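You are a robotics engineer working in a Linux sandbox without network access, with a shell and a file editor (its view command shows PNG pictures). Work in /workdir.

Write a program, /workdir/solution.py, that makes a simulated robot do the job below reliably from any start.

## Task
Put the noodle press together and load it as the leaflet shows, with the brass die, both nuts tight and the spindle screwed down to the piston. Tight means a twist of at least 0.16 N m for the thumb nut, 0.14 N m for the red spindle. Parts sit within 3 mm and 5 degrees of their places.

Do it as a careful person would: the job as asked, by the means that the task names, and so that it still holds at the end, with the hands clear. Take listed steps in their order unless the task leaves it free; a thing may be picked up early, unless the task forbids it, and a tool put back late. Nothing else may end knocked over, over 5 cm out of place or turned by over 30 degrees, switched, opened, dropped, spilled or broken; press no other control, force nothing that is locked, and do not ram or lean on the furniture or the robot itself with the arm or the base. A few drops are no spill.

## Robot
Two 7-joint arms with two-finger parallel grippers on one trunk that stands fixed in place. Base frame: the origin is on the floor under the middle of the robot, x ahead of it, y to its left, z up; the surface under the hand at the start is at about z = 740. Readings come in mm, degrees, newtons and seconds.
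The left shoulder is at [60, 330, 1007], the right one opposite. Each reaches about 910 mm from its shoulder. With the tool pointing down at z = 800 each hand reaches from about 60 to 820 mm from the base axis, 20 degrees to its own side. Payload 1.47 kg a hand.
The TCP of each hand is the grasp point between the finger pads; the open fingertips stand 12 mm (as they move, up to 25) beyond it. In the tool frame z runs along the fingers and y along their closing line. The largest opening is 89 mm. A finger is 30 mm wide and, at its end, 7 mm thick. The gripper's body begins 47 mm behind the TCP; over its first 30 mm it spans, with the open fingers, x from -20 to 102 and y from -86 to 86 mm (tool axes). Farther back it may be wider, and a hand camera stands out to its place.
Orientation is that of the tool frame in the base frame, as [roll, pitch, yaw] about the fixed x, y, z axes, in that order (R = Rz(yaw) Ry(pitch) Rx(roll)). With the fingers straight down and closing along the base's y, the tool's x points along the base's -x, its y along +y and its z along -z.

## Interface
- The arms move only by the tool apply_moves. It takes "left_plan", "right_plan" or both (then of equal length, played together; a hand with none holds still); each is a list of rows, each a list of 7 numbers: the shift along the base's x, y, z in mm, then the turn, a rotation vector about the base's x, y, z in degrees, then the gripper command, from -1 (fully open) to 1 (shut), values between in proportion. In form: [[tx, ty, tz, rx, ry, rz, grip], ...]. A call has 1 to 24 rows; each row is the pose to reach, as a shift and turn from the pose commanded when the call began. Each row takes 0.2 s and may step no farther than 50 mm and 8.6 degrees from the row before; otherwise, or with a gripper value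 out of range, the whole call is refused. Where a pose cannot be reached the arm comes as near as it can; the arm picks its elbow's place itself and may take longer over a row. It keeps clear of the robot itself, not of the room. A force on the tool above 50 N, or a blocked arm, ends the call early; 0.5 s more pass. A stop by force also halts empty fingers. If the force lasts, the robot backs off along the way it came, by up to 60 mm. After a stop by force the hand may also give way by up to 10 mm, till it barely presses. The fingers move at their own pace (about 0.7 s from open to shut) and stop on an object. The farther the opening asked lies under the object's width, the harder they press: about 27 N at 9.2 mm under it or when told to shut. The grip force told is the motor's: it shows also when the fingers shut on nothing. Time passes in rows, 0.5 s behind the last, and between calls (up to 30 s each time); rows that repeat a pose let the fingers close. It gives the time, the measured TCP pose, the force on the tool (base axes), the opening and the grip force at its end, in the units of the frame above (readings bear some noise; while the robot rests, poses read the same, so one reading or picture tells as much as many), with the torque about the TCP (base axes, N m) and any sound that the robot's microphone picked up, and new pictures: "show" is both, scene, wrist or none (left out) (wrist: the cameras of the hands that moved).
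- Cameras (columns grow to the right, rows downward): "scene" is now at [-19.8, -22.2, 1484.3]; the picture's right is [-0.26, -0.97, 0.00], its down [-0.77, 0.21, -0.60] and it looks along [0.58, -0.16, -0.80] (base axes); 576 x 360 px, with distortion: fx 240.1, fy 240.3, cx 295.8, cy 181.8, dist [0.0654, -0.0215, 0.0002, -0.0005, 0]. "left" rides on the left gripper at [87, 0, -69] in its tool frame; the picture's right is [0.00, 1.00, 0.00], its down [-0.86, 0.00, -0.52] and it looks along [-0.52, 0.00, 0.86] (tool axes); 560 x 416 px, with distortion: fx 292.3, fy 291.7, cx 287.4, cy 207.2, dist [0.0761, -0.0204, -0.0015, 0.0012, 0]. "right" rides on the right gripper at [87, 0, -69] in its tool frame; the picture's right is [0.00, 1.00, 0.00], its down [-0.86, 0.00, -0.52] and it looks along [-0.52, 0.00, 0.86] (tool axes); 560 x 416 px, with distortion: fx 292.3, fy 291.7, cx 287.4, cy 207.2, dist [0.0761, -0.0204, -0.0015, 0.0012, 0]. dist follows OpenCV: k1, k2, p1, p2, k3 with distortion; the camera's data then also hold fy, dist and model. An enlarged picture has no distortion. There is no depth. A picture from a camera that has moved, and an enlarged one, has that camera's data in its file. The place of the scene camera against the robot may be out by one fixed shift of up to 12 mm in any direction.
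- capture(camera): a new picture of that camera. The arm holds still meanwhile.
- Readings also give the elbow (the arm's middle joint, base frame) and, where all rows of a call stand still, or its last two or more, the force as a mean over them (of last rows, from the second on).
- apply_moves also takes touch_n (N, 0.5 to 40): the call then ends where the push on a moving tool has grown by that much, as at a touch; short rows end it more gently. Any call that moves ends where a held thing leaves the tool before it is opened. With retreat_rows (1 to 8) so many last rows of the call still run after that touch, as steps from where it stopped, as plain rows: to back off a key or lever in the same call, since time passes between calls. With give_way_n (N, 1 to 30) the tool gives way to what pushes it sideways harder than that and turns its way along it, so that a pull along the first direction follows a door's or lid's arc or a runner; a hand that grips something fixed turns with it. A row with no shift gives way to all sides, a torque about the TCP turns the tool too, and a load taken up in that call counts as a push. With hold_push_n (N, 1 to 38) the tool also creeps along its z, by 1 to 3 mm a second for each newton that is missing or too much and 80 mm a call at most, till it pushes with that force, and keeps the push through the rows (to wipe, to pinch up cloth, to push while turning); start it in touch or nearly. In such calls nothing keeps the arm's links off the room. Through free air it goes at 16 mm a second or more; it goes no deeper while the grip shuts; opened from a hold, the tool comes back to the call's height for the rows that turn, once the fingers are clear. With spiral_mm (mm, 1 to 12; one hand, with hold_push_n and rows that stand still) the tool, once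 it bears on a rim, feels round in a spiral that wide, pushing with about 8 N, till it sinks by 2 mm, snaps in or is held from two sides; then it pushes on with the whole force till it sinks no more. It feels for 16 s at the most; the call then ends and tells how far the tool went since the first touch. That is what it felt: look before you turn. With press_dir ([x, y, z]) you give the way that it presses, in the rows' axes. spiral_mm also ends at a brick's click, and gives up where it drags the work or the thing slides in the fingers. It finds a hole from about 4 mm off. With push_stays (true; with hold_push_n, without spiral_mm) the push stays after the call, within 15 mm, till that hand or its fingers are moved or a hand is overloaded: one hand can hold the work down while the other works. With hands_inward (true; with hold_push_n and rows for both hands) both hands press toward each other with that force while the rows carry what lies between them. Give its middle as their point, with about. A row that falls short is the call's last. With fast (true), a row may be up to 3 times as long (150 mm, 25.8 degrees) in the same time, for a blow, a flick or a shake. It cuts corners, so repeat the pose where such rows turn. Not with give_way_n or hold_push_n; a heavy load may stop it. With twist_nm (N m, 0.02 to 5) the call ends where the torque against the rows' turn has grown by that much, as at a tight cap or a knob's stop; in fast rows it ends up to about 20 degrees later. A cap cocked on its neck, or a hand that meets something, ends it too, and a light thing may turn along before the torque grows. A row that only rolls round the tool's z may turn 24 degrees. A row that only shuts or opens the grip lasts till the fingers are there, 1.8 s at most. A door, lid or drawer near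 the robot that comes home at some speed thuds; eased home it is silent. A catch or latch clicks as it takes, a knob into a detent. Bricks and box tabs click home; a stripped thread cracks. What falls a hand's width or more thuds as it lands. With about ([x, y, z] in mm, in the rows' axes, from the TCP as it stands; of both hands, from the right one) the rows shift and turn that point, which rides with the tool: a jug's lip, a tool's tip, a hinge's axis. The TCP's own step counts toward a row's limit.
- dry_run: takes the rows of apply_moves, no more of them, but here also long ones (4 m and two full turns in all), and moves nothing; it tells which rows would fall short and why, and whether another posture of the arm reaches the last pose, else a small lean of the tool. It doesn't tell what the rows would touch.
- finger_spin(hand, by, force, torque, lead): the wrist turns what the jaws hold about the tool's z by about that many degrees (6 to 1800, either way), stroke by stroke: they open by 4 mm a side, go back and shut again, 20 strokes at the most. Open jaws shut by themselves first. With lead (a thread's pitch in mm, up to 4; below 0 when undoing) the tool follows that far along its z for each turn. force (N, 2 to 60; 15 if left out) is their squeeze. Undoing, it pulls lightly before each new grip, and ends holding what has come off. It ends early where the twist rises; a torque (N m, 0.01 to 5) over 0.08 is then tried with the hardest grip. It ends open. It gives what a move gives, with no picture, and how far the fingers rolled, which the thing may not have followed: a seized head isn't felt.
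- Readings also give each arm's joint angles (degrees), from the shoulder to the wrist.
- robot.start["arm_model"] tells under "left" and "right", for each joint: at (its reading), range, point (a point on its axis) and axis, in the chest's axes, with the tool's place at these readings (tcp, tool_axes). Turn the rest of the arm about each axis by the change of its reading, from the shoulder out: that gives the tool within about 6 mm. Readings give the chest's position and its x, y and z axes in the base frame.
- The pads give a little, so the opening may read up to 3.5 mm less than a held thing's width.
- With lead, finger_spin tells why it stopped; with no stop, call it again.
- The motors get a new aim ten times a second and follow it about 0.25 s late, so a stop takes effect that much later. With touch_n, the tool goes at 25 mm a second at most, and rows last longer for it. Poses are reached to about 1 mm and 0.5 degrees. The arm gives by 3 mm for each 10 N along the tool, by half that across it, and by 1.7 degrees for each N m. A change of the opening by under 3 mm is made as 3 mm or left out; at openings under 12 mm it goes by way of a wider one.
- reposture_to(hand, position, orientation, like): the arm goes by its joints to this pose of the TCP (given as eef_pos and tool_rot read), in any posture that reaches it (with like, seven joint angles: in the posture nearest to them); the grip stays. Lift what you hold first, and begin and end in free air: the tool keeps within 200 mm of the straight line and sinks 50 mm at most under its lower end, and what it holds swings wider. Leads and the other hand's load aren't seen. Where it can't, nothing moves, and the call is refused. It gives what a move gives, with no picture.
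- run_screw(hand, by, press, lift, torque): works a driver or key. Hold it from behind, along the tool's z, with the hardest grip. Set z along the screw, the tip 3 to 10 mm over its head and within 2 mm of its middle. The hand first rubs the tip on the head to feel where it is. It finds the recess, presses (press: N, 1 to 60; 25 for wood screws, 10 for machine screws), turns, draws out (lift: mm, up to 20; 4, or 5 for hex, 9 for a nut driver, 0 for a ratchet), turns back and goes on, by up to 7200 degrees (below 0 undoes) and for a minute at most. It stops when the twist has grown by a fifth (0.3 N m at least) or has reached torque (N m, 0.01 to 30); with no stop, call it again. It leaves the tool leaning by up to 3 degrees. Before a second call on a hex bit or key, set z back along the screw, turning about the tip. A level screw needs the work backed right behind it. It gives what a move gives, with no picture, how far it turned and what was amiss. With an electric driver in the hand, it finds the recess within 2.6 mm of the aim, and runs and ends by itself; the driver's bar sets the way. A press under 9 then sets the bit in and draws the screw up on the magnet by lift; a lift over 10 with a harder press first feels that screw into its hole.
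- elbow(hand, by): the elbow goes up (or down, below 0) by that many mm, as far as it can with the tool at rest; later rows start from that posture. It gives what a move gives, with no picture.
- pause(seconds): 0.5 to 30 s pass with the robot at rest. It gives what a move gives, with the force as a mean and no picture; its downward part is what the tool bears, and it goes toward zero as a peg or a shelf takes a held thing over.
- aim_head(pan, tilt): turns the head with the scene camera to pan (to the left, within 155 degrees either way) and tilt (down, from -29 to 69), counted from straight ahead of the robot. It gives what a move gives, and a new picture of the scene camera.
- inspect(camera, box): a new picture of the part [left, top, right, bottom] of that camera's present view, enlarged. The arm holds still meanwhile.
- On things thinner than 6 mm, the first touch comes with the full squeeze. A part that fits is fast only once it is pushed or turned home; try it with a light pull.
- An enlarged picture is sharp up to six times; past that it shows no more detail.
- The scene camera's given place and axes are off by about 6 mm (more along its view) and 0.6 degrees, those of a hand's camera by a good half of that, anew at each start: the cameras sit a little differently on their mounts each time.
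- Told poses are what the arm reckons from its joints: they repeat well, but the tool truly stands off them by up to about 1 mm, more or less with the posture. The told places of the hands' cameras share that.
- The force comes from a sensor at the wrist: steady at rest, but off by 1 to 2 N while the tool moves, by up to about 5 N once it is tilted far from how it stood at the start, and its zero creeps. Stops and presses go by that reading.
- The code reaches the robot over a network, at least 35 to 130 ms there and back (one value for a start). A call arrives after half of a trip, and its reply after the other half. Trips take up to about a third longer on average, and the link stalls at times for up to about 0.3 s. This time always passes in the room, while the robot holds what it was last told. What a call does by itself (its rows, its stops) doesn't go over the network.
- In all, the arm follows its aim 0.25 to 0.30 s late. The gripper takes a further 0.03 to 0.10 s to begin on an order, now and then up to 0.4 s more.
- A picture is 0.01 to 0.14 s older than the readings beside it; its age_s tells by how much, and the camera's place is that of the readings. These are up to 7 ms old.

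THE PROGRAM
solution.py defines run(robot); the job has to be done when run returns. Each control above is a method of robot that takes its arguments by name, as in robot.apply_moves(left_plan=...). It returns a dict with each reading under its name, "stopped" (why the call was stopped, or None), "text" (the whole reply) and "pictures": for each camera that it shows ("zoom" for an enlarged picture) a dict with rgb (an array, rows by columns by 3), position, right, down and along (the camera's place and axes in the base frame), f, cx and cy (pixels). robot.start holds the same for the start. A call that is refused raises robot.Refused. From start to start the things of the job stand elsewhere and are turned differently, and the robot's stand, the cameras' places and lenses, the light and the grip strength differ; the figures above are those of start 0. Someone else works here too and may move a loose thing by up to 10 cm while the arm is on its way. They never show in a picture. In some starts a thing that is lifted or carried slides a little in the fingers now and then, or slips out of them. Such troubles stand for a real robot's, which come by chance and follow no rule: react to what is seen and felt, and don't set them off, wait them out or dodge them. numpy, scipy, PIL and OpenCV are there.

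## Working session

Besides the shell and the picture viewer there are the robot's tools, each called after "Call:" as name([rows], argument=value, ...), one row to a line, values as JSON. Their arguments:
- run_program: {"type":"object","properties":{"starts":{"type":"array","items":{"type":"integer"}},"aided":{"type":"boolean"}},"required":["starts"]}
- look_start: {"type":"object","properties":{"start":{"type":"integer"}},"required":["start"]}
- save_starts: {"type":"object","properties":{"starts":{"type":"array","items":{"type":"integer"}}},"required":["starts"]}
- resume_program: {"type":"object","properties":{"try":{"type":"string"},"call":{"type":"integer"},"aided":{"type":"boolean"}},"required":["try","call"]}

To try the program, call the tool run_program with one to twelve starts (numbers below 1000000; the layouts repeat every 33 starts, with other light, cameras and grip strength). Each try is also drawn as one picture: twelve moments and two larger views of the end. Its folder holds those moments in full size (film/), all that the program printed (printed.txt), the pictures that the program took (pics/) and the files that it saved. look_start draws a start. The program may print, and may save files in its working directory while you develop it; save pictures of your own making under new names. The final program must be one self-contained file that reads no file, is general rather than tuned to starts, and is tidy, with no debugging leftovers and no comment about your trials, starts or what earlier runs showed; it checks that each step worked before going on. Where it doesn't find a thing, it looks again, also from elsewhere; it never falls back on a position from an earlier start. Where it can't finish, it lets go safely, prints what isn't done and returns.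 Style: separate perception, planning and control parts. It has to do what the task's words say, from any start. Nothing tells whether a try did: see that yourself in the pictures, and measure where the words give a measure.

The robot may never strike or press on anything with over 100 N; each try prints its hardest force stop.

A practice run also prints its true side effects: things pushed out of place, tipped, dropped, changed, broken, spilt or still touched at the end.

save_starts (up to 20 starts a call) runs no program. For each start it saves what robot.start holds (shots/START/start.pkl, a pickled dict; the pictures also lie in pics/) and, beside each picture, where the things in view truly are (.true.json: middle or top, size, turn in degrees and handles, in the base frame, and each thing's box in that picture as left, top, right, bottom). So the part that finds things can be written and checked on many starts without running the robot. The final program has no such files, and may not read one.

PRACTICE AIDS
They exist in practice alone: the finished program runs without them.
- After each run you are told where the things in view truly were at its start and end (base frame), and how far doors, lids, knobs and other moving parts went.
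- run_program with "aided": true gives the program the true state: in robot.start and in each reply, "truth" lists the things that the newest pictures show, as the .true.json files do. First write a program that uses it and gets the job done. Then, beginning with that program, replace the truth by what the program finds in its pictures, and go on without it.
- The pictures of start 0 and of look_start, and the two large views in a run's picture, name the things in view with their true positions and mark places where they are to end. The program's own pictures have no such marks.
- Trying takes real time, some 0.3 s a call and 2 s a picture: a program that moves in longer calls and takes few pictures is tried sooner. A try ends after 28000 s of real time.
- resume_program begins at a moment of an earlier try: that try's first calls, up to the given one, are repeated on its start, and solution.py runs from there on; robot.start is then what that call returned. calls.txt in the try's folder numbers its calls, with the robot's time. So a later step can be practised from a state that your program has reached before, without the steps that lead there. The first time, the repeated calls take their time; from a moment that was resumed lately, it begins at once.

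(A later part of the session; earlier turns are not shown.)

```bash
cd /workdir; ls -la . src dev runs shots | head -120; wc -l src/* dev/*.py; cat src/0_head.py src/1_geometry.py
```

```text
.:
total 52
drwxr-xr-x  8 agent agent 4096 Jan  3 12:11 .
drwxr-xr-x 22 root  root  4096 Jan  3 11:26 ..
drwxr-xr-x  2 agent agent 4096 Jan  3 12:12 dev
-rw-r--r--  1 agent agent  655 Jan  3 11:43 mont.py
drwxr-xr-x  2 agent agent 4096 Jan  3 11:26 pics
drwxr-xr-x 22 agent agent 4096 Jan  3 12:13 runs
drwxr-xr-x 22 agent agent 4096 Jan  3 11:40 shots
-rw-r--r--  1 agent agent 6984 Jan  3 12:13 solution.py
drwxr-xr-x  2 agent agent 4096 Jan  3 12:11 src
drwxr-xr-x  3 agent agent 4096 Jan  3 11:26 start0
-rw-r--r--  1 agent agent  514 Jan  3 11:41 tab.py

dev:
total 40
drwxr-xr-x 2 agent agent 4096 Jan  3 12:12 .
drwxr-xr-x 8 agent agent 4096 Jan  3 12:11 ..
-rw-r--r-- 1 agent agent 3141 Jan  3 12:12 dims.py
-rw-r--r-- 1 agent agent 1064 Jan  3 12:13 e1.py
-rw-r--r-- 1 agent agent 2231 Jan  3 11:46 kin.py
-rw-r--r-- 1 agent agent 1118 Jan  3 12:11 load.py
-rwxr-xr-x 1 agent agent   65 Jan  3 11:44 mk.sh
-rw-r--r-- 1 agent agent 1556 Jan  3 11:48 rect.py
-rw-r--r-- 1 agent agent 5920 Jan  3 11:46 xlib.py

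runs:
total 88
drwxr-xr-x 22 agent agent 4096 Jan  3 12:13 .
drwxr-xr-x  8 agent agent 4096 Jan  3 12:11 ..
drwxr-xr-x  3 agent agent 4096 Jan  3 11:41 002_start1
drwxr-xr-x  4 agent agent 4096 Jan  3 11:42 003_start0
drwxr-xr-x  4 agent agent 4096 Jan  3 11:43 004_start0
drwxr-xr-x  4 agent agent 4096 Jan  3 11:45 005_start0
drwxr-xr-x  4 agent agent 4096 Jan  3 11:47 006_start0
drwxr-xr-x  4 agent agent 4096 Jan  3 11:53 007_start0
drwxr-xr-x  4 agent agent 4096 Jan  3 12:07 008_start0
drwxr-xr-x  4 agent agent 4096 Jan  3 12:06 008_start13
drwxr-xr-x  4 agent agent 4096 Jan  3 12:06 008_start2
drwxr-xr-x  4 agent agent 4096 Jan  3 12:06 008_start5
drwxr-xr-x  4 agent agent 4096 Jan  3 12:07 008_start7
drwxr-xr-x  4 agent agent 4096 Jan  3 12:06 008_start9
drwxr-xr-x  4 agent agent 4096 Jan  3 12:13 009_start1
drwxr-xr-x  4 agent agent 4096 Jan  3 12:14 009_start10
drwxr-xr-x  4 agent agent 4096 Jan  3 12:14 009_start15
drwxr-xr-x  4 agent agent 4096 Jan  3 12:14 009_start17
drwxr-xr-x  4 agent agent 4096 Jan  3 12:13 009_start19
drwxr-xr-x  4 agent agent 4096 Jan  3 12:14 009_start2
drwxr-xr-x  4 agent agent 4096 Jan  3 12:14 009_start3
drwxr-xr-x  4 agent agent 4096 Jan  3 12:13 009_start4

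shots:
total 88
drwxr-xr-x 22 agent agent 4096 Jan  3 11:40 .
drwxr-xr-x  8 agent agent 4096 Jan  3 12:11 ..
drwxr-xr-x  3 agent agent 4096 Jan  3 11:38 0
drwxr-xr-x  3 agent agent 4096 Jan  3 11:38 1
drwxr-xr-x  3 agent agent 4096 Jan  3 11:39 10
drwxr-xr-x  3 agent agent 4096 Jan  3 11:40 11
drwxr-xr-x  3 agent agent 4096 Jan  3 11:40 12
drwxr-xr-x  3 agent agent 4096 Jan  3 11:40 13
drwxr-xr-x  3 agent agent 4096 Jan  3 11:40 14
drwxr-xr-x  3 agent agent 4096 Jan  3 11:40 15
drwxr-xr-x  3 agent agent 4096 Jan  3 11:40 16
drwxr-xr-x  3 agent agent 4096 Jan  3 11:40 17
drwxr-xr-x  3 agent agent 4096 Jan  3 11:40 18
drwxr-xr-x  3 agent agent 4096 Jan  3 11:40 19
drwxr-xr-x  3 agent agent 4096 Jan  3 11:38 2
drwxr-xr-x  3 agent agent 4096 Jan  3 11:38 3
drwxr-xr-x  3 agent agent 4096 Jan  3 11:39 4
drwxr-xr-x  3 agent agent 4096 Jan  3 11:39 5
drwxr-xr-x  3 agent agent 4096 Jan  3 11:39 6
drwxr-xr-x  3 agent agent 4096 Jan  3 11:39 7
drwxr-xr-x  3 agent agent 4096 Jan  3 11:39 8
drwxr-xr-x  3 agent agent 4096 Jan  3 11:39 9

src:
total 40
drwxr-xr-x 2 agent agent  4096 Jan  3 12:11 .
drwxr-xr-x 8 agent agent  4096 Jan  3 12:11 ..
-rw-r--r-- 1 agent agent   802 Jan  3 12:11 0_head.py
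-rw-r--r-- 1 agent agent 15552 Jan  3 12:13 1_geometry.py
-rw-r--r-- 1 agent agent  9742 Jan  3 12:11 2_perception.py
   23 src/0_head.py
  370 src/1_geometry.py
  182 src/2_perception.py
   56 dev/dims.py
   19 dev/e1.py
   40 dev/kin.py
   16 dev/load.py
   26 dev/rect.py
  112 dev/xlib.py
  844 total
"""Puts the rice noodle press together and loads it, in the order of its leaflet.

The file has five parts:
  geometry    frames, and models of the parts, the gripper and the room
  perception  finds the parts in pictures by laying their models over the edges seen
  planning    postures, clearances, grasps and routes
  control     arm motions, guarded descents, gripping and screwing
  the job     the leaflet's steps, each with its check and its remedies

Lengths are in mm, angles in degrees, poses are 4 x 4 matrices in the base frame.
"""
import itertools
import math

import cv2
import numpy as np
from numpy.lib.stride_tricks import sliding_window_view
from scipy.spatial.transform import Rotation


class Trouble(Exception):
    """A step didn't work; the text says what was seen or felt."""


# ======================================================================================
# Geometry
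# ======================================================================================

TABLE_Z = 740.0
X, Y, Z = np.eye(3)


def unit(v):
    v = np.asarray(v, float)
    return v / np.maximum(np.linalg.norm(v, axis=-1, keepdims=True), 1e-12)


def length(v):
    return float(np.linalg.norm(v))


def wrap(degrees):
    return (degrees + 180.0) % 360.0 - 180.0


def bearing(v):
    return math.degrees(math.atan2(v[1], v[0]))


def angle_between(a, b):
    return math.degrees(math.acos(np.clip(unit(a) @ unit(b), -1.0, 1.0)))


def rotation(vector):
    """The matrix of a rotation vector given in degrees."""
    return cv2.Rodrigues(np.radians(np.asarray(vector, float)))[0]


def rotation_vector(matrix):
    return Rotation.from_matrix(matrix).as_rotvec(degrees=True)


def pose(place=(0, 0, 0), axes=None):
    frame = np.eye(4)
    frame[:3, 3] = place
    if axes is not None:
        frame[:3, :3] = axes
    return frame


def turn(vector):
    return pose(axes=rotation(vector))


def inverse(frame):
    return pose(-frame[:3, :3].T @ frame[:3, 3], frame[:3, :3].T)


def carry(frame, points):
    return np.asarray(points, float) @ frame[:3, :3].T + frame[:3, 3]


def shifted(frame, shift):
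    return pose(frame[:3, 3] + shift, frame[:3, :3])


def turned_about(frame, point, vector):
    """The frame after a turn about a point, both given in the parent's axes."""
    return pose(point) @ turn(vector) @ pose(-np.asarray(point, float)) @ frame


def swing(start, end):
    """The shortest rotation vector that takes one direction to another."""
    return unit(np.cross(start, end)) * angle_between(start, end)


def lean(frame):
    return angle_between(frame[:3, 2], Z)


def circle(radius, centre=(0.0, 0.0), count=72):
    angles = np.linspace(0, 2 * np.pi, count, endpoint=False)
    return np.stack([np.cos(angles), np.sin(angles)], 1) * np.reshape(radius, (-1, 1)) + centre


def rounded_box(half_x, half_y, radius):
    corners = []
    for quarter, signs in enumerate([(1, 1), (-1, 1), (-1, -1), (1, -1)]):
        angles = np.radians(90 * quarter + np.linspace(0, 90, 6))
        centre = np.multiply(signs, (half_x - radius, half_y - radius))
        corners.append(centre + radius * np.stack([np.cos(angles), np.sin(angles)], 1))
    return np.vstack(corners)


class Section:
    """Tabulated signed distance to a flat figure."""

    def __init__(self, outline, holes=(), step=0.25):
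        outline = np.asarray(outline, float)
        self.step = step
        self.low, self.high = outline.min(0) - 25.0, outline.max(0) + 25.0
        size = np.ceil((self.high - self.low) / step).astype(int) + 1
        mask = np.zeros(size[::-1], np.uint8)
        for figure, value in [(outline, 1)] + [(hole, 0) for hole in holes]:
            cv2.fillPoly(mask, [np.round((figure - self.low) / step * 16).astype(np.int32)], value, shift=4)
        outside, inside = (cv2.distanceTransform(m, cv2.DIST_L2, 5) for m in (1 - mask, mask))
        self.table = (outside - inside) * step

    def distance(self, u, v):
        near_u, near_v = np.clip(u, self.low[0], self.high[0]), np.clip(v, self.low[1], self.high[1])
        inner = self.table[((near_v - self.low[1]) / self.step + 0.5).astype(int),
                           ((near_u - self.low[0]) / self.step + 0.5).astype(int)]
        return inner + 0.8 * np.hypot(u - near_u, v - near_v)


def lathed(profile, x=0.0):
    """Distance function of a solid of revolution; its (radius, height) profile starts and ends on the axis."""
    profile = np.asarray(profile, float)
    section = Section(np.vstack([profile, profile[::-1] * (-1, 1)]))
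    return lambda p: section.distance(np.hypot(p[..., 0] - x, p[..., 1]), p[..., 2])


def tube(inner, outer, low, high):
    section = Section([(inner, low), (outer, low), (outer, high), (inner, high)])
    return lambda p: section.distance(np.hypot(p[..., 0], p[..., 1]), p[..., 2])


def slab(outline, low, high, holes=(), step=0.25):
    section = Section(outline, holes, step)

    def distance(p):
        side = section.distance(p[..., 0], p[..., 1])
        face = np.maximum(low - p[..., 2], p[..., 2] - high)
        return np.hypot(np.maximum(side, 0), np.maximum(face, 0)) + np.minimum(np.maximum(side, face), 0)
    return distance


def block(low, high):
    middle, half = np.add(low, high) / 2, np.abs(np.subtract(high, low)) / 2

    def distance(p):
        beyond = np.abs(p - middle) - half
        return np.linalg.norm(np.maximum(beyond, 0), axis=-1) + np.minimum(beyond.max(-1), 0)
    return distance


def loop(outline, height, weight=1.0, spacing=2.5):
    """A closed level edge, as rows of point, tangent and the weight it has in a fit."""
    closed = np.vstack([outline, outline[:1]])
    run = np.concatenate([[0], np.cumsum(np.linalg.norm(np.diff(closed, axis=0), axis=1))])
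    at = np.linspace(0, run[-1], max(20, int(run[-1] / spacing)), endpoint=False)

    def point(s):
        return np.stack([np.interp(s % run[-1], run, closed[:, 0]), np.interp(s % run[-1], run, closed[:, 1]),
                         np.full(len(s), float(height))], 1)
    return np.hstack([point(at), unit(point(at + 0.4) - point(at - 0.4)), np.full((len(at), 1), weight)])


def ring(radius, height, weight=1.0, x=0.0):
    return loop(circle(radius, (x, 0.0), 180), height, weight)


def patch(outline, height):
    return np.hstack([outline, np.full((len(outline), 1), float(height))])


class Shape:
    """A rigid thing in its own frame: z is up and its foot is at z = 0 when it stands as in the press.

    edges: its sharp edges; shafts: (x, radius, low, high, weight) of upright cylinders, which show an outline;
    spots: points on its faces that show its colour; period: the turn about z after which it looks the same.
    """

    def __init__(self, name, solids, edges, shafts=(), spots=(), colour=None, period=0):
        self.name, self.solids, self.shafts, self.colour, self.period = name, solids, shafts, colour, period
        self.edges = np.vstack(edges)
        self.spots = np.vstack(spots)
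        hoops = [patch(circle(radius, (x, 0), 12), z) for x, radius, low, high, _ in shafts
                 for z in np.linspace(low, high, 2 + int((high - low) / 12))]
        self.skin = np.vstack([self.edges[::2, :3]] + hoops)
        self.height = self.skin[:, 2].max()
        self.middle = np.array([0.0, 0.0, self.height / 2])
        self.radius = np.linalg.norm(self.skin - self.middle, axis=1).max()
        self._contours = {}

    def distance(self, points):
        return np.min([solid(points) for solid in self.solids], axis=0)

    def contour(self, eye):
        """All edges and outlines for an eye at this place, hidden ones included."""
        rows = [self.edges]
        for x, radius, low, high, weight in self.shafts:
            heights = np.arange(low + 1.0, high - 0.5, 2.5)
            towards = eye[:2] - (x, 0.0)
            spread = math.acos(min(1.0, radius / max(length(towards), 1e-6)))
            for side in (-spread, spread):
                angle = math.atan2(towards[1], towards[0]) + side
                rows.append([(x + radius * math.cos(angle), radius * math.sin(angle), z, 0, 0, 1, weight)
                             for z in heights])
        return np.vstack(rows)

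    def seen_from(self, direction):
        """The visible contour and colour spots for a far eye, kept per direction."""
        key = tuple(np.round(unit(direction) * 9))
        if key not in self._contours:
            eye = self.middle + 800 * unit(key)
            contour = self.contour(eye)
            self._contours[key] = (contour[in_sight(contour[:, :3], eye, self.distance)],
                                   self.spots[in_sight(self.spots, eye, self.distance)])
        return self._contours[key]


def in_sight(points, eye, distance):
    """Which points an eye sees past the solids of a distance function."""
    rays = unit(eye - points)
    far = np.minimum(np.linalg.norm(eye - points, axis=1) - 20.0, 320.0)
    run, free = np.full(len(points), 0.8), np.ones(len(points), bool)
    live = np.arange(len(points))
    for count in range(60):
        gap = distance(points[live] + rays[live] * run[live, None])
        free[live[gap < -0.45]] = False
        run[live] += np.maximum(gap, 0.7 + 0.04 * count)
        live = live[free[live] & (run[live] < far[live])]
        if not len(live):
            break
    return free


class Thing:
    """A shape at a pose."""

    def __init__(self, shape, frame, score=0.0):
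        self.shape, self.frame, self.score = shape, frame, score

    @property
    def centre(self):
        return carry(self.frame, self.shape.middle)

    @property
    def skin(self):
        return carry(self.frame, self.shape.skin)

    def distance(self, points):
        return self.shape.distance((points - self.frame[:3, 3]) @ self.frame[:3, :3])


POST_X, POST_TOP = 80.0, 215.0


def model_stand():
    base = rounded_box(110, 60, 6)
    post = [(0, 20), (9, 20), (9, 76), (6, 76), (6, 186), (5, 188), (4, 188), (4, 213.7), (3, POST_TOP), (0, POST_TOP)]
    edges = [loop(base, 27.5, 0.6), loop(base, 0.3, 0.15), ring(28.6, 27.5, 0.6)]
    solids, shafts = [slab(base, 0, 24), slab(base, 24, 28, [circle(28)])], []
    for x in (-POST_X, POST_X):
        solids.append(lathed(post, x))
        edges += [ring(9, 76, 0.5, x), ring(6, 186, 1.5, x), ring(4, 213.7, 1.0, x), ring(3, POST_TOP, 1.0, x)]
        shafts += [(x, 9, 34, 76, 0.5), (x, 6, 78, 186, 0.7), (x, 4, 190, 213, 2.0)]
    spots = patch(np.array(list(itertools.product((-100, -55, 55, 100), (-45, -22, 22, 45)))), 28)
    return Shape("stand", solids, edges, shafts, [spots], "grey", 180)


def model_dish():
    profile = [(0, 0), (27, 0), (27, 6), (38, 15), (44, 26), (45.5, 38), (42, 38), (40.5, 27), (35, 17), (24, 9), (0, 8)]
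    edges = [ring(45.5, 37.5), ring(42.3, 38), ring(44, 26, 0.1), ring(38, 15, 0.05), ring(27, 0, 0.1)]
    return Shape("dish", [lathed(profile)], edges, (), [patch(circle(r, count=8), z) for r, z in ((12, 9), (24, 10), (35, 18))],
                 "cream")


def model_cradle():
    half = np.array([(98, -12), (98, 12), (96.8, 16.3), (93, 19), (25, 38), (-25, 38), (-93, 19), (-96.8, 16.3)])
    outline = np.vstack([half, -half])
    holes = [circle(23.5)] + [circle(6.6, (x, 0)) for x in (-POST_X, POST_X)]
    edges = [loop(outline, 16, 0.6), loop(outline, 0, 0.3), ring(23.5, 15.5), ring(23.5, 0, 0.4)]
    edges += [ring(6.6, 15.5, 1.5, x) for x in (-POST_X, POST_X)]
    spots = patch(np.array(list(itertools.product((-60, -40, 40, 60), (-15, 0, 15)))), 16)
    return Shape("cradle", [slab(outline, 0, 16, holes)], edges, (), [spots], "wood", 180)


def model_die(name, colour):
    profile = [(0, 0), (22.9, 0), (22.9, 8), (28.5, 8), (28.5, 20), (26.5, 20), (24.6, 18), (24.6, 12), (0, 12)]
    edges = [ring(28.5, 19.8), ring(26.5, 20), ring(24.6, 18, 0.6), ring(24.6, 12, 0.4), ring(28.5, 8, 0.4), ring(22.9, 0, 0.2)]
    spots = [patch(circle(r, count=8), z) for r, z in ((9, 12), (20, 12), (27.5, 20), (14, 0))]
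    return Shape(name, [lathed(profile)], edges, [(0, 28.5, 8, 20, 0.4)], spots, colour)


def model_barrel():
    edges = [ring(24, 69.5, 0.7), ring(21.9, 69.3), ring(24, 0.3, 0.4), ring(21.7, 0.3, 0.3)]
    return Shape("barrel", [tube(21.6, 24, 0, 70)], edges, [(0, 24, 0, 70, 0.4)], [patch(circle(22.8, count=12), 70)])


def model_dough():
    spots = [patch(circle(10, count=6), z) for z in (0, 53)] + [patch(circle(19.5, count=8), z) for z in (18, 38)]
    return Shape("dough", [lathed([(0, 0), (19.5, 0), (19.5, 53), (0, 53)])], [ring(19.3, 52.6), ring(19.3, 0.4)],
                 [(0, 19.5, 2, 51, 1.0)], spots, "white")


def model_piston():
    profile = [(0, 0), (21, 0), (21, 17), (9, 17), (9, 34), (0, 34)]
    edges = [ring(20.8, 16.5), ring(20.8, 1, 0.7), ring(8.8, 33.4)]
    spots = [patch(circle(15, count=8), z) for z in (0, 17)] + [patch(circle(4, count=3), 34)]
    return Shape("piston", [lathed(profile)], edges, [(0, 21, 1, 16, 1.0), (0, 9, 17, 33, 0.4)], spots, "black")


def model_bar():
    outline = rounded_box(96, 14, 4)
    holes = [circle(6.2)] + [circle(4.6, (x, 0)) for x in (-POST_X, POST_X)]
    edges = [loop(outline, 13.7, 0.7), loop(outline, 0, 0.2), ring(11.5, 16.6), ring(7.2, 17, 0.7)]
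    edges += [ring(r, z, 1.0, x) for x in (-POST_X, POST_X) for r, z in ((5.5, 14), (4.6, 13))]
    spots = patch(np.array(list(itertools.product((-62, -45, -28, 28, 45, 62), (-7, 7)))), 14)
    return Shape("cross bar", [slab(outline, 0, 14, holes), tube(6.2, 11.5, 10, 17)], edges, (), [spots], "steel", 180)


def model_nut():
    section = Section([(4.1, 0), (9, 0), (9, 7), (15, 7), (15, 16), (14, 17), (4.1, 17)])
    edges = [ring(14, 17), ring(14.8, 16, 0.5), ring(4.8, 17, 1.5), ring(14.7, 7.3, 0.4), ring(9, 0, 0.5), ring(4.8, 0, 1.0)]
    spots = [patch(circle(9.5, count=8), 17), patch(circle(12, count=8), 7), patch(circle(15, count=8), 12)]
    return Shape("thumb nut", [lambda p: section.distance(np.hypot(p[..., 0], p[..., 1]), p[..., 2])], edges,
                 [(0, 14.8, 7, 16, 0.5)], spots, "brass")


SHAFT, KNOB_TOP = 47.0, 65.0


def model_spindle():
    lobes = 1 + 0.065 * np.cos(6 * np.linspace(0, 2 * np.pi, 144, endpoint=False))
    knob = circle(22.0 * lobes, count=144)
    edges = [loop(knob, KNOB_TOP - 2.5), loop(knob, SHAFT + 1), loop(circle(19.8 * lobes, count=144), KNOB_TOP, 0.4), ring(5, 0.5)]
    spots = [patch(circle(14, count=6), z) for z in (SHAFT, KNOB_TOP)] + [patch(knob[::12], 56)]
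    return Shape("spindle", [slab(knob, SHAFT, KNOB_TOP), lathed([(0, 0), (6, 0), (6, 50), (0, 50)])], edges,
                 [(0, 5.6, 2, SHAFT, 1.0)], spots, "red", 60)


def model_rest():
    outline = rounded_box(28, 28, 3)
    return Shape("spindle rest", [slab(outline, 0, 30)], [loop(outline, 30), loop(outline, 0, 0.5), ring(8, 30)], (),
                 [patch(circle(18, count=8), 30)], "pine", 90)


def model_board():
    return Shape("dough board", [lathed([(0, 0), (38, 0), (38, 5), (0, 5)])], [ring(38, 5)], (),
                 [patch(circle(r, count=8), 5) for r in (14, 29)], "pine")


STAND, DISH, CRADLE, BARREL, DOUGH = model_stand(), model_dish(), model_cradle(), model_barrel(), model_dough()
DIE, STEEL_DIE = model_die("brass die", "brass"), model_die("steel die", "steel")
PISTON, BAR, NUT, SPINDLE, REST, BOARD = model_piston(), model_bar(), model_nut(), model_spindle(), model_rest(), model_board()

# The gripper, in the tool frame.
FULL_OPENING = 89.0
CAMERA_AT = pose((87, 0, -69), np.array([[0, 1, 0], [-0.8555, 0, -0.5179], [-0.5179, 0, 0.8555]]).T)


def fingertip(opening):
    """How far the fingertips stand beyond the TCP; the linkage swings them forward as they close."""
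    return math.sqrt(55.0 ** 2 - (opening / 2 - 9.0) ** 2) - 30.0


def finger_blocks(opening):
    half, tip = opening / 2, fingertip(opening)
    blocks = []
    for side in (-1, 1):
        blocks += [((-15.5, side * half, tip - 38), (15.5, side * (half + 6), tip)),
                   ((-10, side * (half + 6), tip - 50), (10, side * (half + 12.5), tip - 7.5)),
                   ((-15, side * half, tip - 70), (15, side * (half + 20), tip - 38))]
    return blocks


def fingers_at(tool, opening):
    """Distance function of the two fingers."""
    solids, back = [block(low, high) for low, high in finger_blocks(opening)], inverse(tool)
    return lambda points: np.min([solid(carry(back, points)) for solid in solids], axis=0)
```

```bash
cd /workdir; cat src/2_perception.py; cat dev/kin.py dev/load.py
```

```text
# ======================================================================================
# Perception
# ======================================================================================

class View:
    """A picture without distortion, and the pose of its camera (x right, y down, z along the view)."""

    def __init__(self, rgb, camera, f, cx, cy):
        self.rgb, self.camera, self.f, self.centre = rgb, camera, f, np.array([cx, cy], float)
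        self.tones = np.log(rgb.astype(np.float32) + 6.0)
        self._slopes = None

    @classmethod
    def of(cls, picture):
        axes = Rotation.from_matrix(np.stack([picture[k] for k in ("right", "down", "along")], 1)).as_matrix()
        return cls(np.asarray(picture["rgb"]), pose(picture["position"], axes), picture["f"], picture["cx"], picture["cy"])

    @classmethod
    def joined(cls, tiles):
        """One view from enlarged tiles that were taken from the same place."""
        f = tiles[0].f
        corners = np.array([[-t.centre * f / t.f, (t.rgb.shape[1::-1] - t.centre) * f / t.f] for t in tiles])
        centre, size = -corners[:, 0].min(0), np.ceil(corners[:, 1].max(0) - corners[:, 0].min(0)).astype(int)
        total, weight = np.zeros((size[1], size[0], 3), np.float32), np.zeros((size[1], size[0]), np.float32)
        for tile in tiles:
            scale = f / tile.f
            affine = np.hstack([np.eye(2) * scale, (centre - tile.centre * scale)[:, None]])
            inside = np.pad(np.ones(np.subtract(tile.rgb.shape[:2], 2), np.uint8), 1)
            share = cv2.warpAffine(np.minimum(cv2.distanceTransform(inside, cv2.DIST_L1, 3), 8), affine, tuple(size)) + 1e-6
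            total += share[..., None] * cv2.warpAffine(tile.rgb, affine, tuple(size), borderMode=cv2.BORDER_REPLICATE)
            weight += share
        return cls((total / weight[..., None]).astype(np.uint8), tiles[0].camera, f, *centre)

    @property
    def eye(self):
        return self.camera[:3, 3]

    def pixels(self, seen):
        """Pixels of points given in the camera's frame."""
        return self.centre + self.f * seen[..., :2] / np.maximum(seen[..., 2:], 1.0)

    def project(self, points):
        return self.pixels(carry(inverse(self.camera), points))

    def holds(self, pixels, border=3.0):
        return ((pixels > border) & (pixels < np.subtract(self.rgb.shape[1::-1], border + 1))).all(-1)

    def on_plane(self, pixels, height):
        rays = np.concatenate([(pixels - self.centre) / self.f, np.ones(pixels.shape[:-1] + (1,))], -1) @ self.camera[:3, :3].T
        return self.eye + rays * (height - self.eye[2]) / np.minimum(rays[..., 2:], -1e-3)

    def slopes(self):
        """Gradients of the tones along columns and rows, and the size that counts as a clear edge."""
        if self._slopes is None:
            smooth = cv2.GaussianBlur(self.tones, (0, 0), 1.0)
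            du, dv = (cv2.Sobel(smooth, cv2.CV_32F, *order, ksize=3, scale=0.125) for order in ((1, 0), (0, 1)))
            grain = np.median(np.sqrt((du[::3, ::3] ** 2 + dv[::3, ::3] ** 2).sum(-1)))
            self._slopes = du, dv, 0.015 + 1.5 * grain
        return self._slopes


def sample(image, pixels):
    flat = pixels.reshape(len(pixels), -1, 2).astype(np.float32)
    values = cv2.remap(image, flat[..., 0], flat[..., 1], cv2.INTER_LINEAR, borderMode=cv2.BORDER_REPLICATE)
    return values.reshape(pixels.shape[:-1] + image.shape[2:])


# --- fitting a model to the edges of pictures ----------------------------------------------

class EdgeSearch:
    """The edges of a picture that lie across the visible contour of a shape, within a reach in mm."""

    def __init__(self, view, shape, seen_pose, reach, hidden_by=None):
        self.view = view
        eye = inverse(seen_pose)[:3, 3]
        contour = shape.contour(eye)
        contour = contour[view.holds(view.pixels(carry(seen_pose, contour[:, :3])))]
        in_base = view.camera @ seen_pose

        def distance(points):
            own = shape.distance(points)
            return own if hidden_by is None else np.minimum(own, hidden_by(carry(in_base, points)) - 1.0)
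        contour = contour[in_sight(contour[:, :3], eye, distance)] if len(contour) else contour
        self.points, self.weights = contour[:, :3], contour[:, 6]
        if len(contour):
            self._measure(contour, seen_pose, reach)

    def _measure(self, contour, seen_pose, reach):
        view, seen = self.view, carry(seen_pose, self.points)
        self.start = view.pixels(seen)
        along = unit(view.pixels(carry(seen_pose, self.points + 0.1 * contour[:, 3:6])) - self.start)
        self.across = along[:, ::-1] * (1, -1)
        self.pixel = seen[:, 2] / view.f
        half = int(np.clip(reach / np.median(self.pixel), 4, 40))
        steps = np.arange(-half, half + 1.0)
        grid = (self.start[:, None, None] + steps[None, :, None, None] * self.across[:, None, None]
                + np.array([-2.0, 0.0, 2.0])[None, None, :, None] * along[:, None, None])
        du, dv, clear = view.slopes()
        du, dv = sample(du, grid).mean(2), sample(dv, grid).mean(2)
        cross, lengthwise = (np.linalg.norm(du * d[:, None, :1] + dv * d[:, None, 1:], axis=-1) for d in (self.across, along))
        before, here, after = cross[:, :-2], cross[:, 1:-1], cross[:, 2:]
        aligned = here ** 2 / (here ** 2 + 2 * lengthwise[:, 1:-1] ** 2 + 1e-12)
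        self.strength = ((here >= before) & (here > after)) * aligned * here ** 2 / (here ** 2 + clear ** 2)
        fraction = np.clip(0.5 * (before - after) / np.minimum(before - 2 * here + after, -1e-9), -0.5, 0.5)
        self.offsets = (steps[1:-1] + fraction) * self.pixel[:, None]

    def displacement(self, seen_pose):
        """How far each contour point has gone across its edge, in mm."""
        return ((self.view.pixels(carry(seen_pose, self.points)) - self.start) * self.across).sum(1) * self.pixel

    def _matches(self, moved, width):
        width = np.maximum(width, 0.7 * self.pixel)[:, None]
        return self.strength * np.exp(-0.5 * ((self.offsets - moved[:, None]) / width) ** 2)

    def pull(self, moved, width):
        """For each contour point, the way to the edges near it and the trust in it."""
        matches = self._matches(moved, width)
        total = matches.sum(1) + 1e-9
        return (matches * self.offsets).sum(1) / total - moved, self.weights * total / (total + 0.3)

    def support(self, moved):
        return self.weights * self._matches(moved, 0.45).max(1)


def fit_edges(sightings, poses_of, spread, widths=(2.0, 1.0, 0.5, 0.3)):
    """Finds the numbers for which the models lie on the edges seen.

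    sightings: (view, shape, distance function of what may hide it); poses_of(numbers): each shape's pose in its
    camera's frame; spread: how far from zero each number is expected. Gives the numbers and the share of the
    contour that lies on edges.
    """
    spread = np.asarray(spread, float)
    numbers, searches = np.zeros(len(spread)), []
    for stage, width in enumerate(widths):
        if stage % 2 == 0:
            searches = [EdgeSearch(view, shape, seen, 3 * width, hidden_by)
                        for (view, shape, hidden_by), seen in zip(sightings, poses_of(numbers))]
            if sum(len(s.points) for s in searches) < 12:
                return numbers, 0.0

        def moved_by(trial):
            return [s.displacement(seen) for s, seen in zip(searches, poses_of(trial)) if len(s.points)]
        used = [s for s in searches if len(s.points)]
        here = np.concatenate(moved_by(numbers))
        slope = np.stack([np.concatenate(moved_by(numbers + 0.05 * e)) - here for e in np.eye(len(spread))], 1) / 0.05
        for _ in range(6):
            miss, trust = map(np.concatenate, zip(*[s.pull(m, width) for s, m in zip(used, moved_by(numbers))]))
            weighted = slope.T * trust / (4 * max(width, 0.4) ** 2)
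            numbers = numbers + np.linalg.solve(weighted @ slope + np.diag(spread ** -2), weighted @ miss - numbers / spread ** 2)
    support = sum(s.support(m).sum() for s, m in zip(used, moved_by(numbers)))
    return numbers, float(support / sum(s.weights.sum() for s in used))


def fit_thing(views, thing, spread, hidden_by=None, widths=(2.0, 1.0, 0.5, 0.3), axes=None):
    """Refines a thing's pose; spread: expected shifts along and turns about the given axes (the base's by default)."""
    axes = np.eye(3) if axes is None else axes
    spread = np.asarray(spread, float)
    free = np.flatnonzero(spread)
    backs, centre = [inverse(view.camera) for view in views], thing.centre

    def frame_of(numbers):
        change = np.zeros(6)
        change[free] = numbers
        return shifted(turned_about(thing.frame, centre, axes @ change[3:]), axes @ change[:3])
    numbers, support = fit_edges([(view, thing.shape, hidden_by) for view in views],
                                 lambda n: [back @ frame_of(n) for back in backs], spread[free], widths)
    return Thing(thing.shape, frame_of(numbers), support)


def calibrate(views, stand):
    """The error of a hand camera's told pose, and the stand's pose, from views of the stand from several sides."""
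    def error_of(numbers):
        return pose(numbers[3:6], rotation(numbers[6:]))

    def frame_of(numbers):
        return shifted(stand.frame @ turn(Z * numbers[2]), (numbers[0], numbers[1], 0))
    numbers, support = fit_edges([(view, STAND, None) for view in views],
                                 lambda n: [inverse(view.camera @ error_of(n)) @ frame_of(n) for view in views],
                                 (10, 10, 3, 3, 3, 3, 0.35, 0.35, 0.35), (4.0, 3.0, 2.0, 1.2, 0.7, 0.5, 0.3, 0.25))
    return error_of(numbers), Thing(STAND, frame_of(numbers), support)

SHOULDER={'left':np.array([60.,330,1007]),'right':np.array([60.,-330,1007])}
SGN={'left':np.array([-1,1,-1,1,-1,1,-1.]),'right':np.ones(7)}
LIM=np.array([[-175,175],[-116,118],[-175,175],[-3,181],[-175,175],[-95,178],[-175,175.]])
def fk(h,q):
    q=np.array(q,float)*SGN[h]
    R=Rz(q[0])@Ry(q[1])@Rz(q[2]); E=SHOULDER[h]+R@[52.5,0,293]
    R=R@Ry(q[3]); W=E+R@[-77.5,0,342.5]
    R=R@Rz(q[4])@Ry(q[5]); P=W+R@[-76,0,247]
    return P,R@Rz(q[6]+180),E,W
def ik_all(h,p,R,q7=np.arange(-174,175,2.)):
    "all postures; returns q (n,7), elbow(n,3), W"
    a=np.radians(q7+180); c,s=np.cos(a)[:,None],np.sin(a)[:,None]
    x6=c*R[:,0]-s*R[:,1]; y6=s*R[:,0]+c*R[:,1]; z6=R[:,2]
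    W=p+76*x6-247*z6-SHOULDER[h]; d=np.linalg.norm(W,axis=1); u=W/d[:,None]
    L1,L2=np.hypot(52.5,293),np.hypot(77.5,342.5); b1,b2=np.arctan2(52.5,293),np.arctan2(77.5,342.5)
    with np.errstate(invalid='ignore'):
        bend=np.arccos((d*d-L1*L1-L2*L2)/(2*L1*L2)); q4=bend+b1+b2
        # S->W in forearm frame
        wx=-77.5+52.5*np.cos(q4)-293*np.sin(q4); wz=342.5+52.5*np.sin(q4)+293*np.cos(q4)
        ux,uz=(u*x6).sum(1),u@z6; m=np.hypot(ux,uz); base=np.arctan2(-ux,uz); off=np.arccos(wz/d/m)
    out=[]
    for sg in (1,-1):
        q6=base+sg*off
        z5=np.cos(q6)[:,None]*z6-np.sin(q6)[:,None]*x6; x5=np.cross(y6,z5)
        x4=(W-wz[:,None]*z5)/wx[:,None]; y4=np.cross(z5,x4)
        q5=np.arctan2((x5*y4).sum(1),(x5*x4).sum(1))
        z3=np.cos(q4)[:,None]*z5-np.sin(q4)[:,None]*x4; x3=np.cross(y4,z3)
        E=SHOULDER[h]+52.5*x3+293*z3
        for s2 in (1,-1):
            q2=s2*np.arccos(np.clip(z3[:,2],-1,1)); q1=np.arctan2(s2*z3[:,1],s2*z3[:,0]); q3=np.arctan2(s2*y4[:,2],-s2*x3[:,2])
            q=np.degrees(np.stack([q1,q2,q3,q4,q5,q6,np.radians(q7)],1)); q[:,5]=(q[:,5]+180)%360-180
            out.append(np.hstack([q*SGN[h],E,W+SHOULDER[h]]))
    o=np.vstack(out); o=o[np.isfinite(o).all(1)]
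    o=o[((o[:,:7]>LIM[:,0])&(o[:,:7]<LIM[:,1])).all(1)]
    return o[:,:7],o[:,7:10],o[:,10:]
def natural(h,p,R):
    q,E,W=ik_all(h,np.array(p,float),R)
    if not len(q): return None
    cost=(q[:,2]/60)**2+(q[:,4]/60)**2+(np.maximum(abs(q[:,6])-140,0)/10)**2+(np.maximum(abs(q[:,0])-100,0)/20)**2
    return q[cost.argmin()]
import glob,pickle,sys,time,os
for f in sorted(glob.glob('/workdir/src/[0-9]_*.py')): exec(compile(open(f).read(),f,'exec'))
np.set_printoptions(precision=2,suppress=True,linewidth=170)
sys.path.insert(0,'/workdir/dev')
from rect import tile
NAMES={'noodle press stand':STAND,'noodle dish':DISH,'wooden cradle':CRADLE,'brass die':DIE,'slotted steel die':STEEL_DIE,'steel barrel':BARREL,'rice dough':DOUGH,'piston':PISTON,'cross bar':BAR,'thumb nut':NUT,'red spindle':SPINDLE,'spindle rest':REST,'dough board':BOARD}
def truth_thing(t):
    sh=NAMES[t['name']]; c=t['centre']
    return Thing(sh,pose((c[0],c[1],t['foot_top_z'][0]),rotation(Z*t['yaw'])))
def overlay(view,things,scale=1,hidden_by=None,gamma=.75,col=(0,255,0)):
    im=cv2.resize(((view.rgb/255.)**gamma*255).astype(np.uint8)[...,::-1],None,fx=scale,fy=scale,interpolation=cv2.INTER_CUBIC).copy()
    for t in things:
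        s=EdgeSearch(view,t.shape,inverse(view.camera)@t.frame,1,hidden_by)
        if len(s.points):
            for p in s.start: cv2.circle(im,tuple(np.round(((p+.5)*scale-.5)*16).astype(int)),14,col,-1,cv2.LINE_AA,4)
    return im
```

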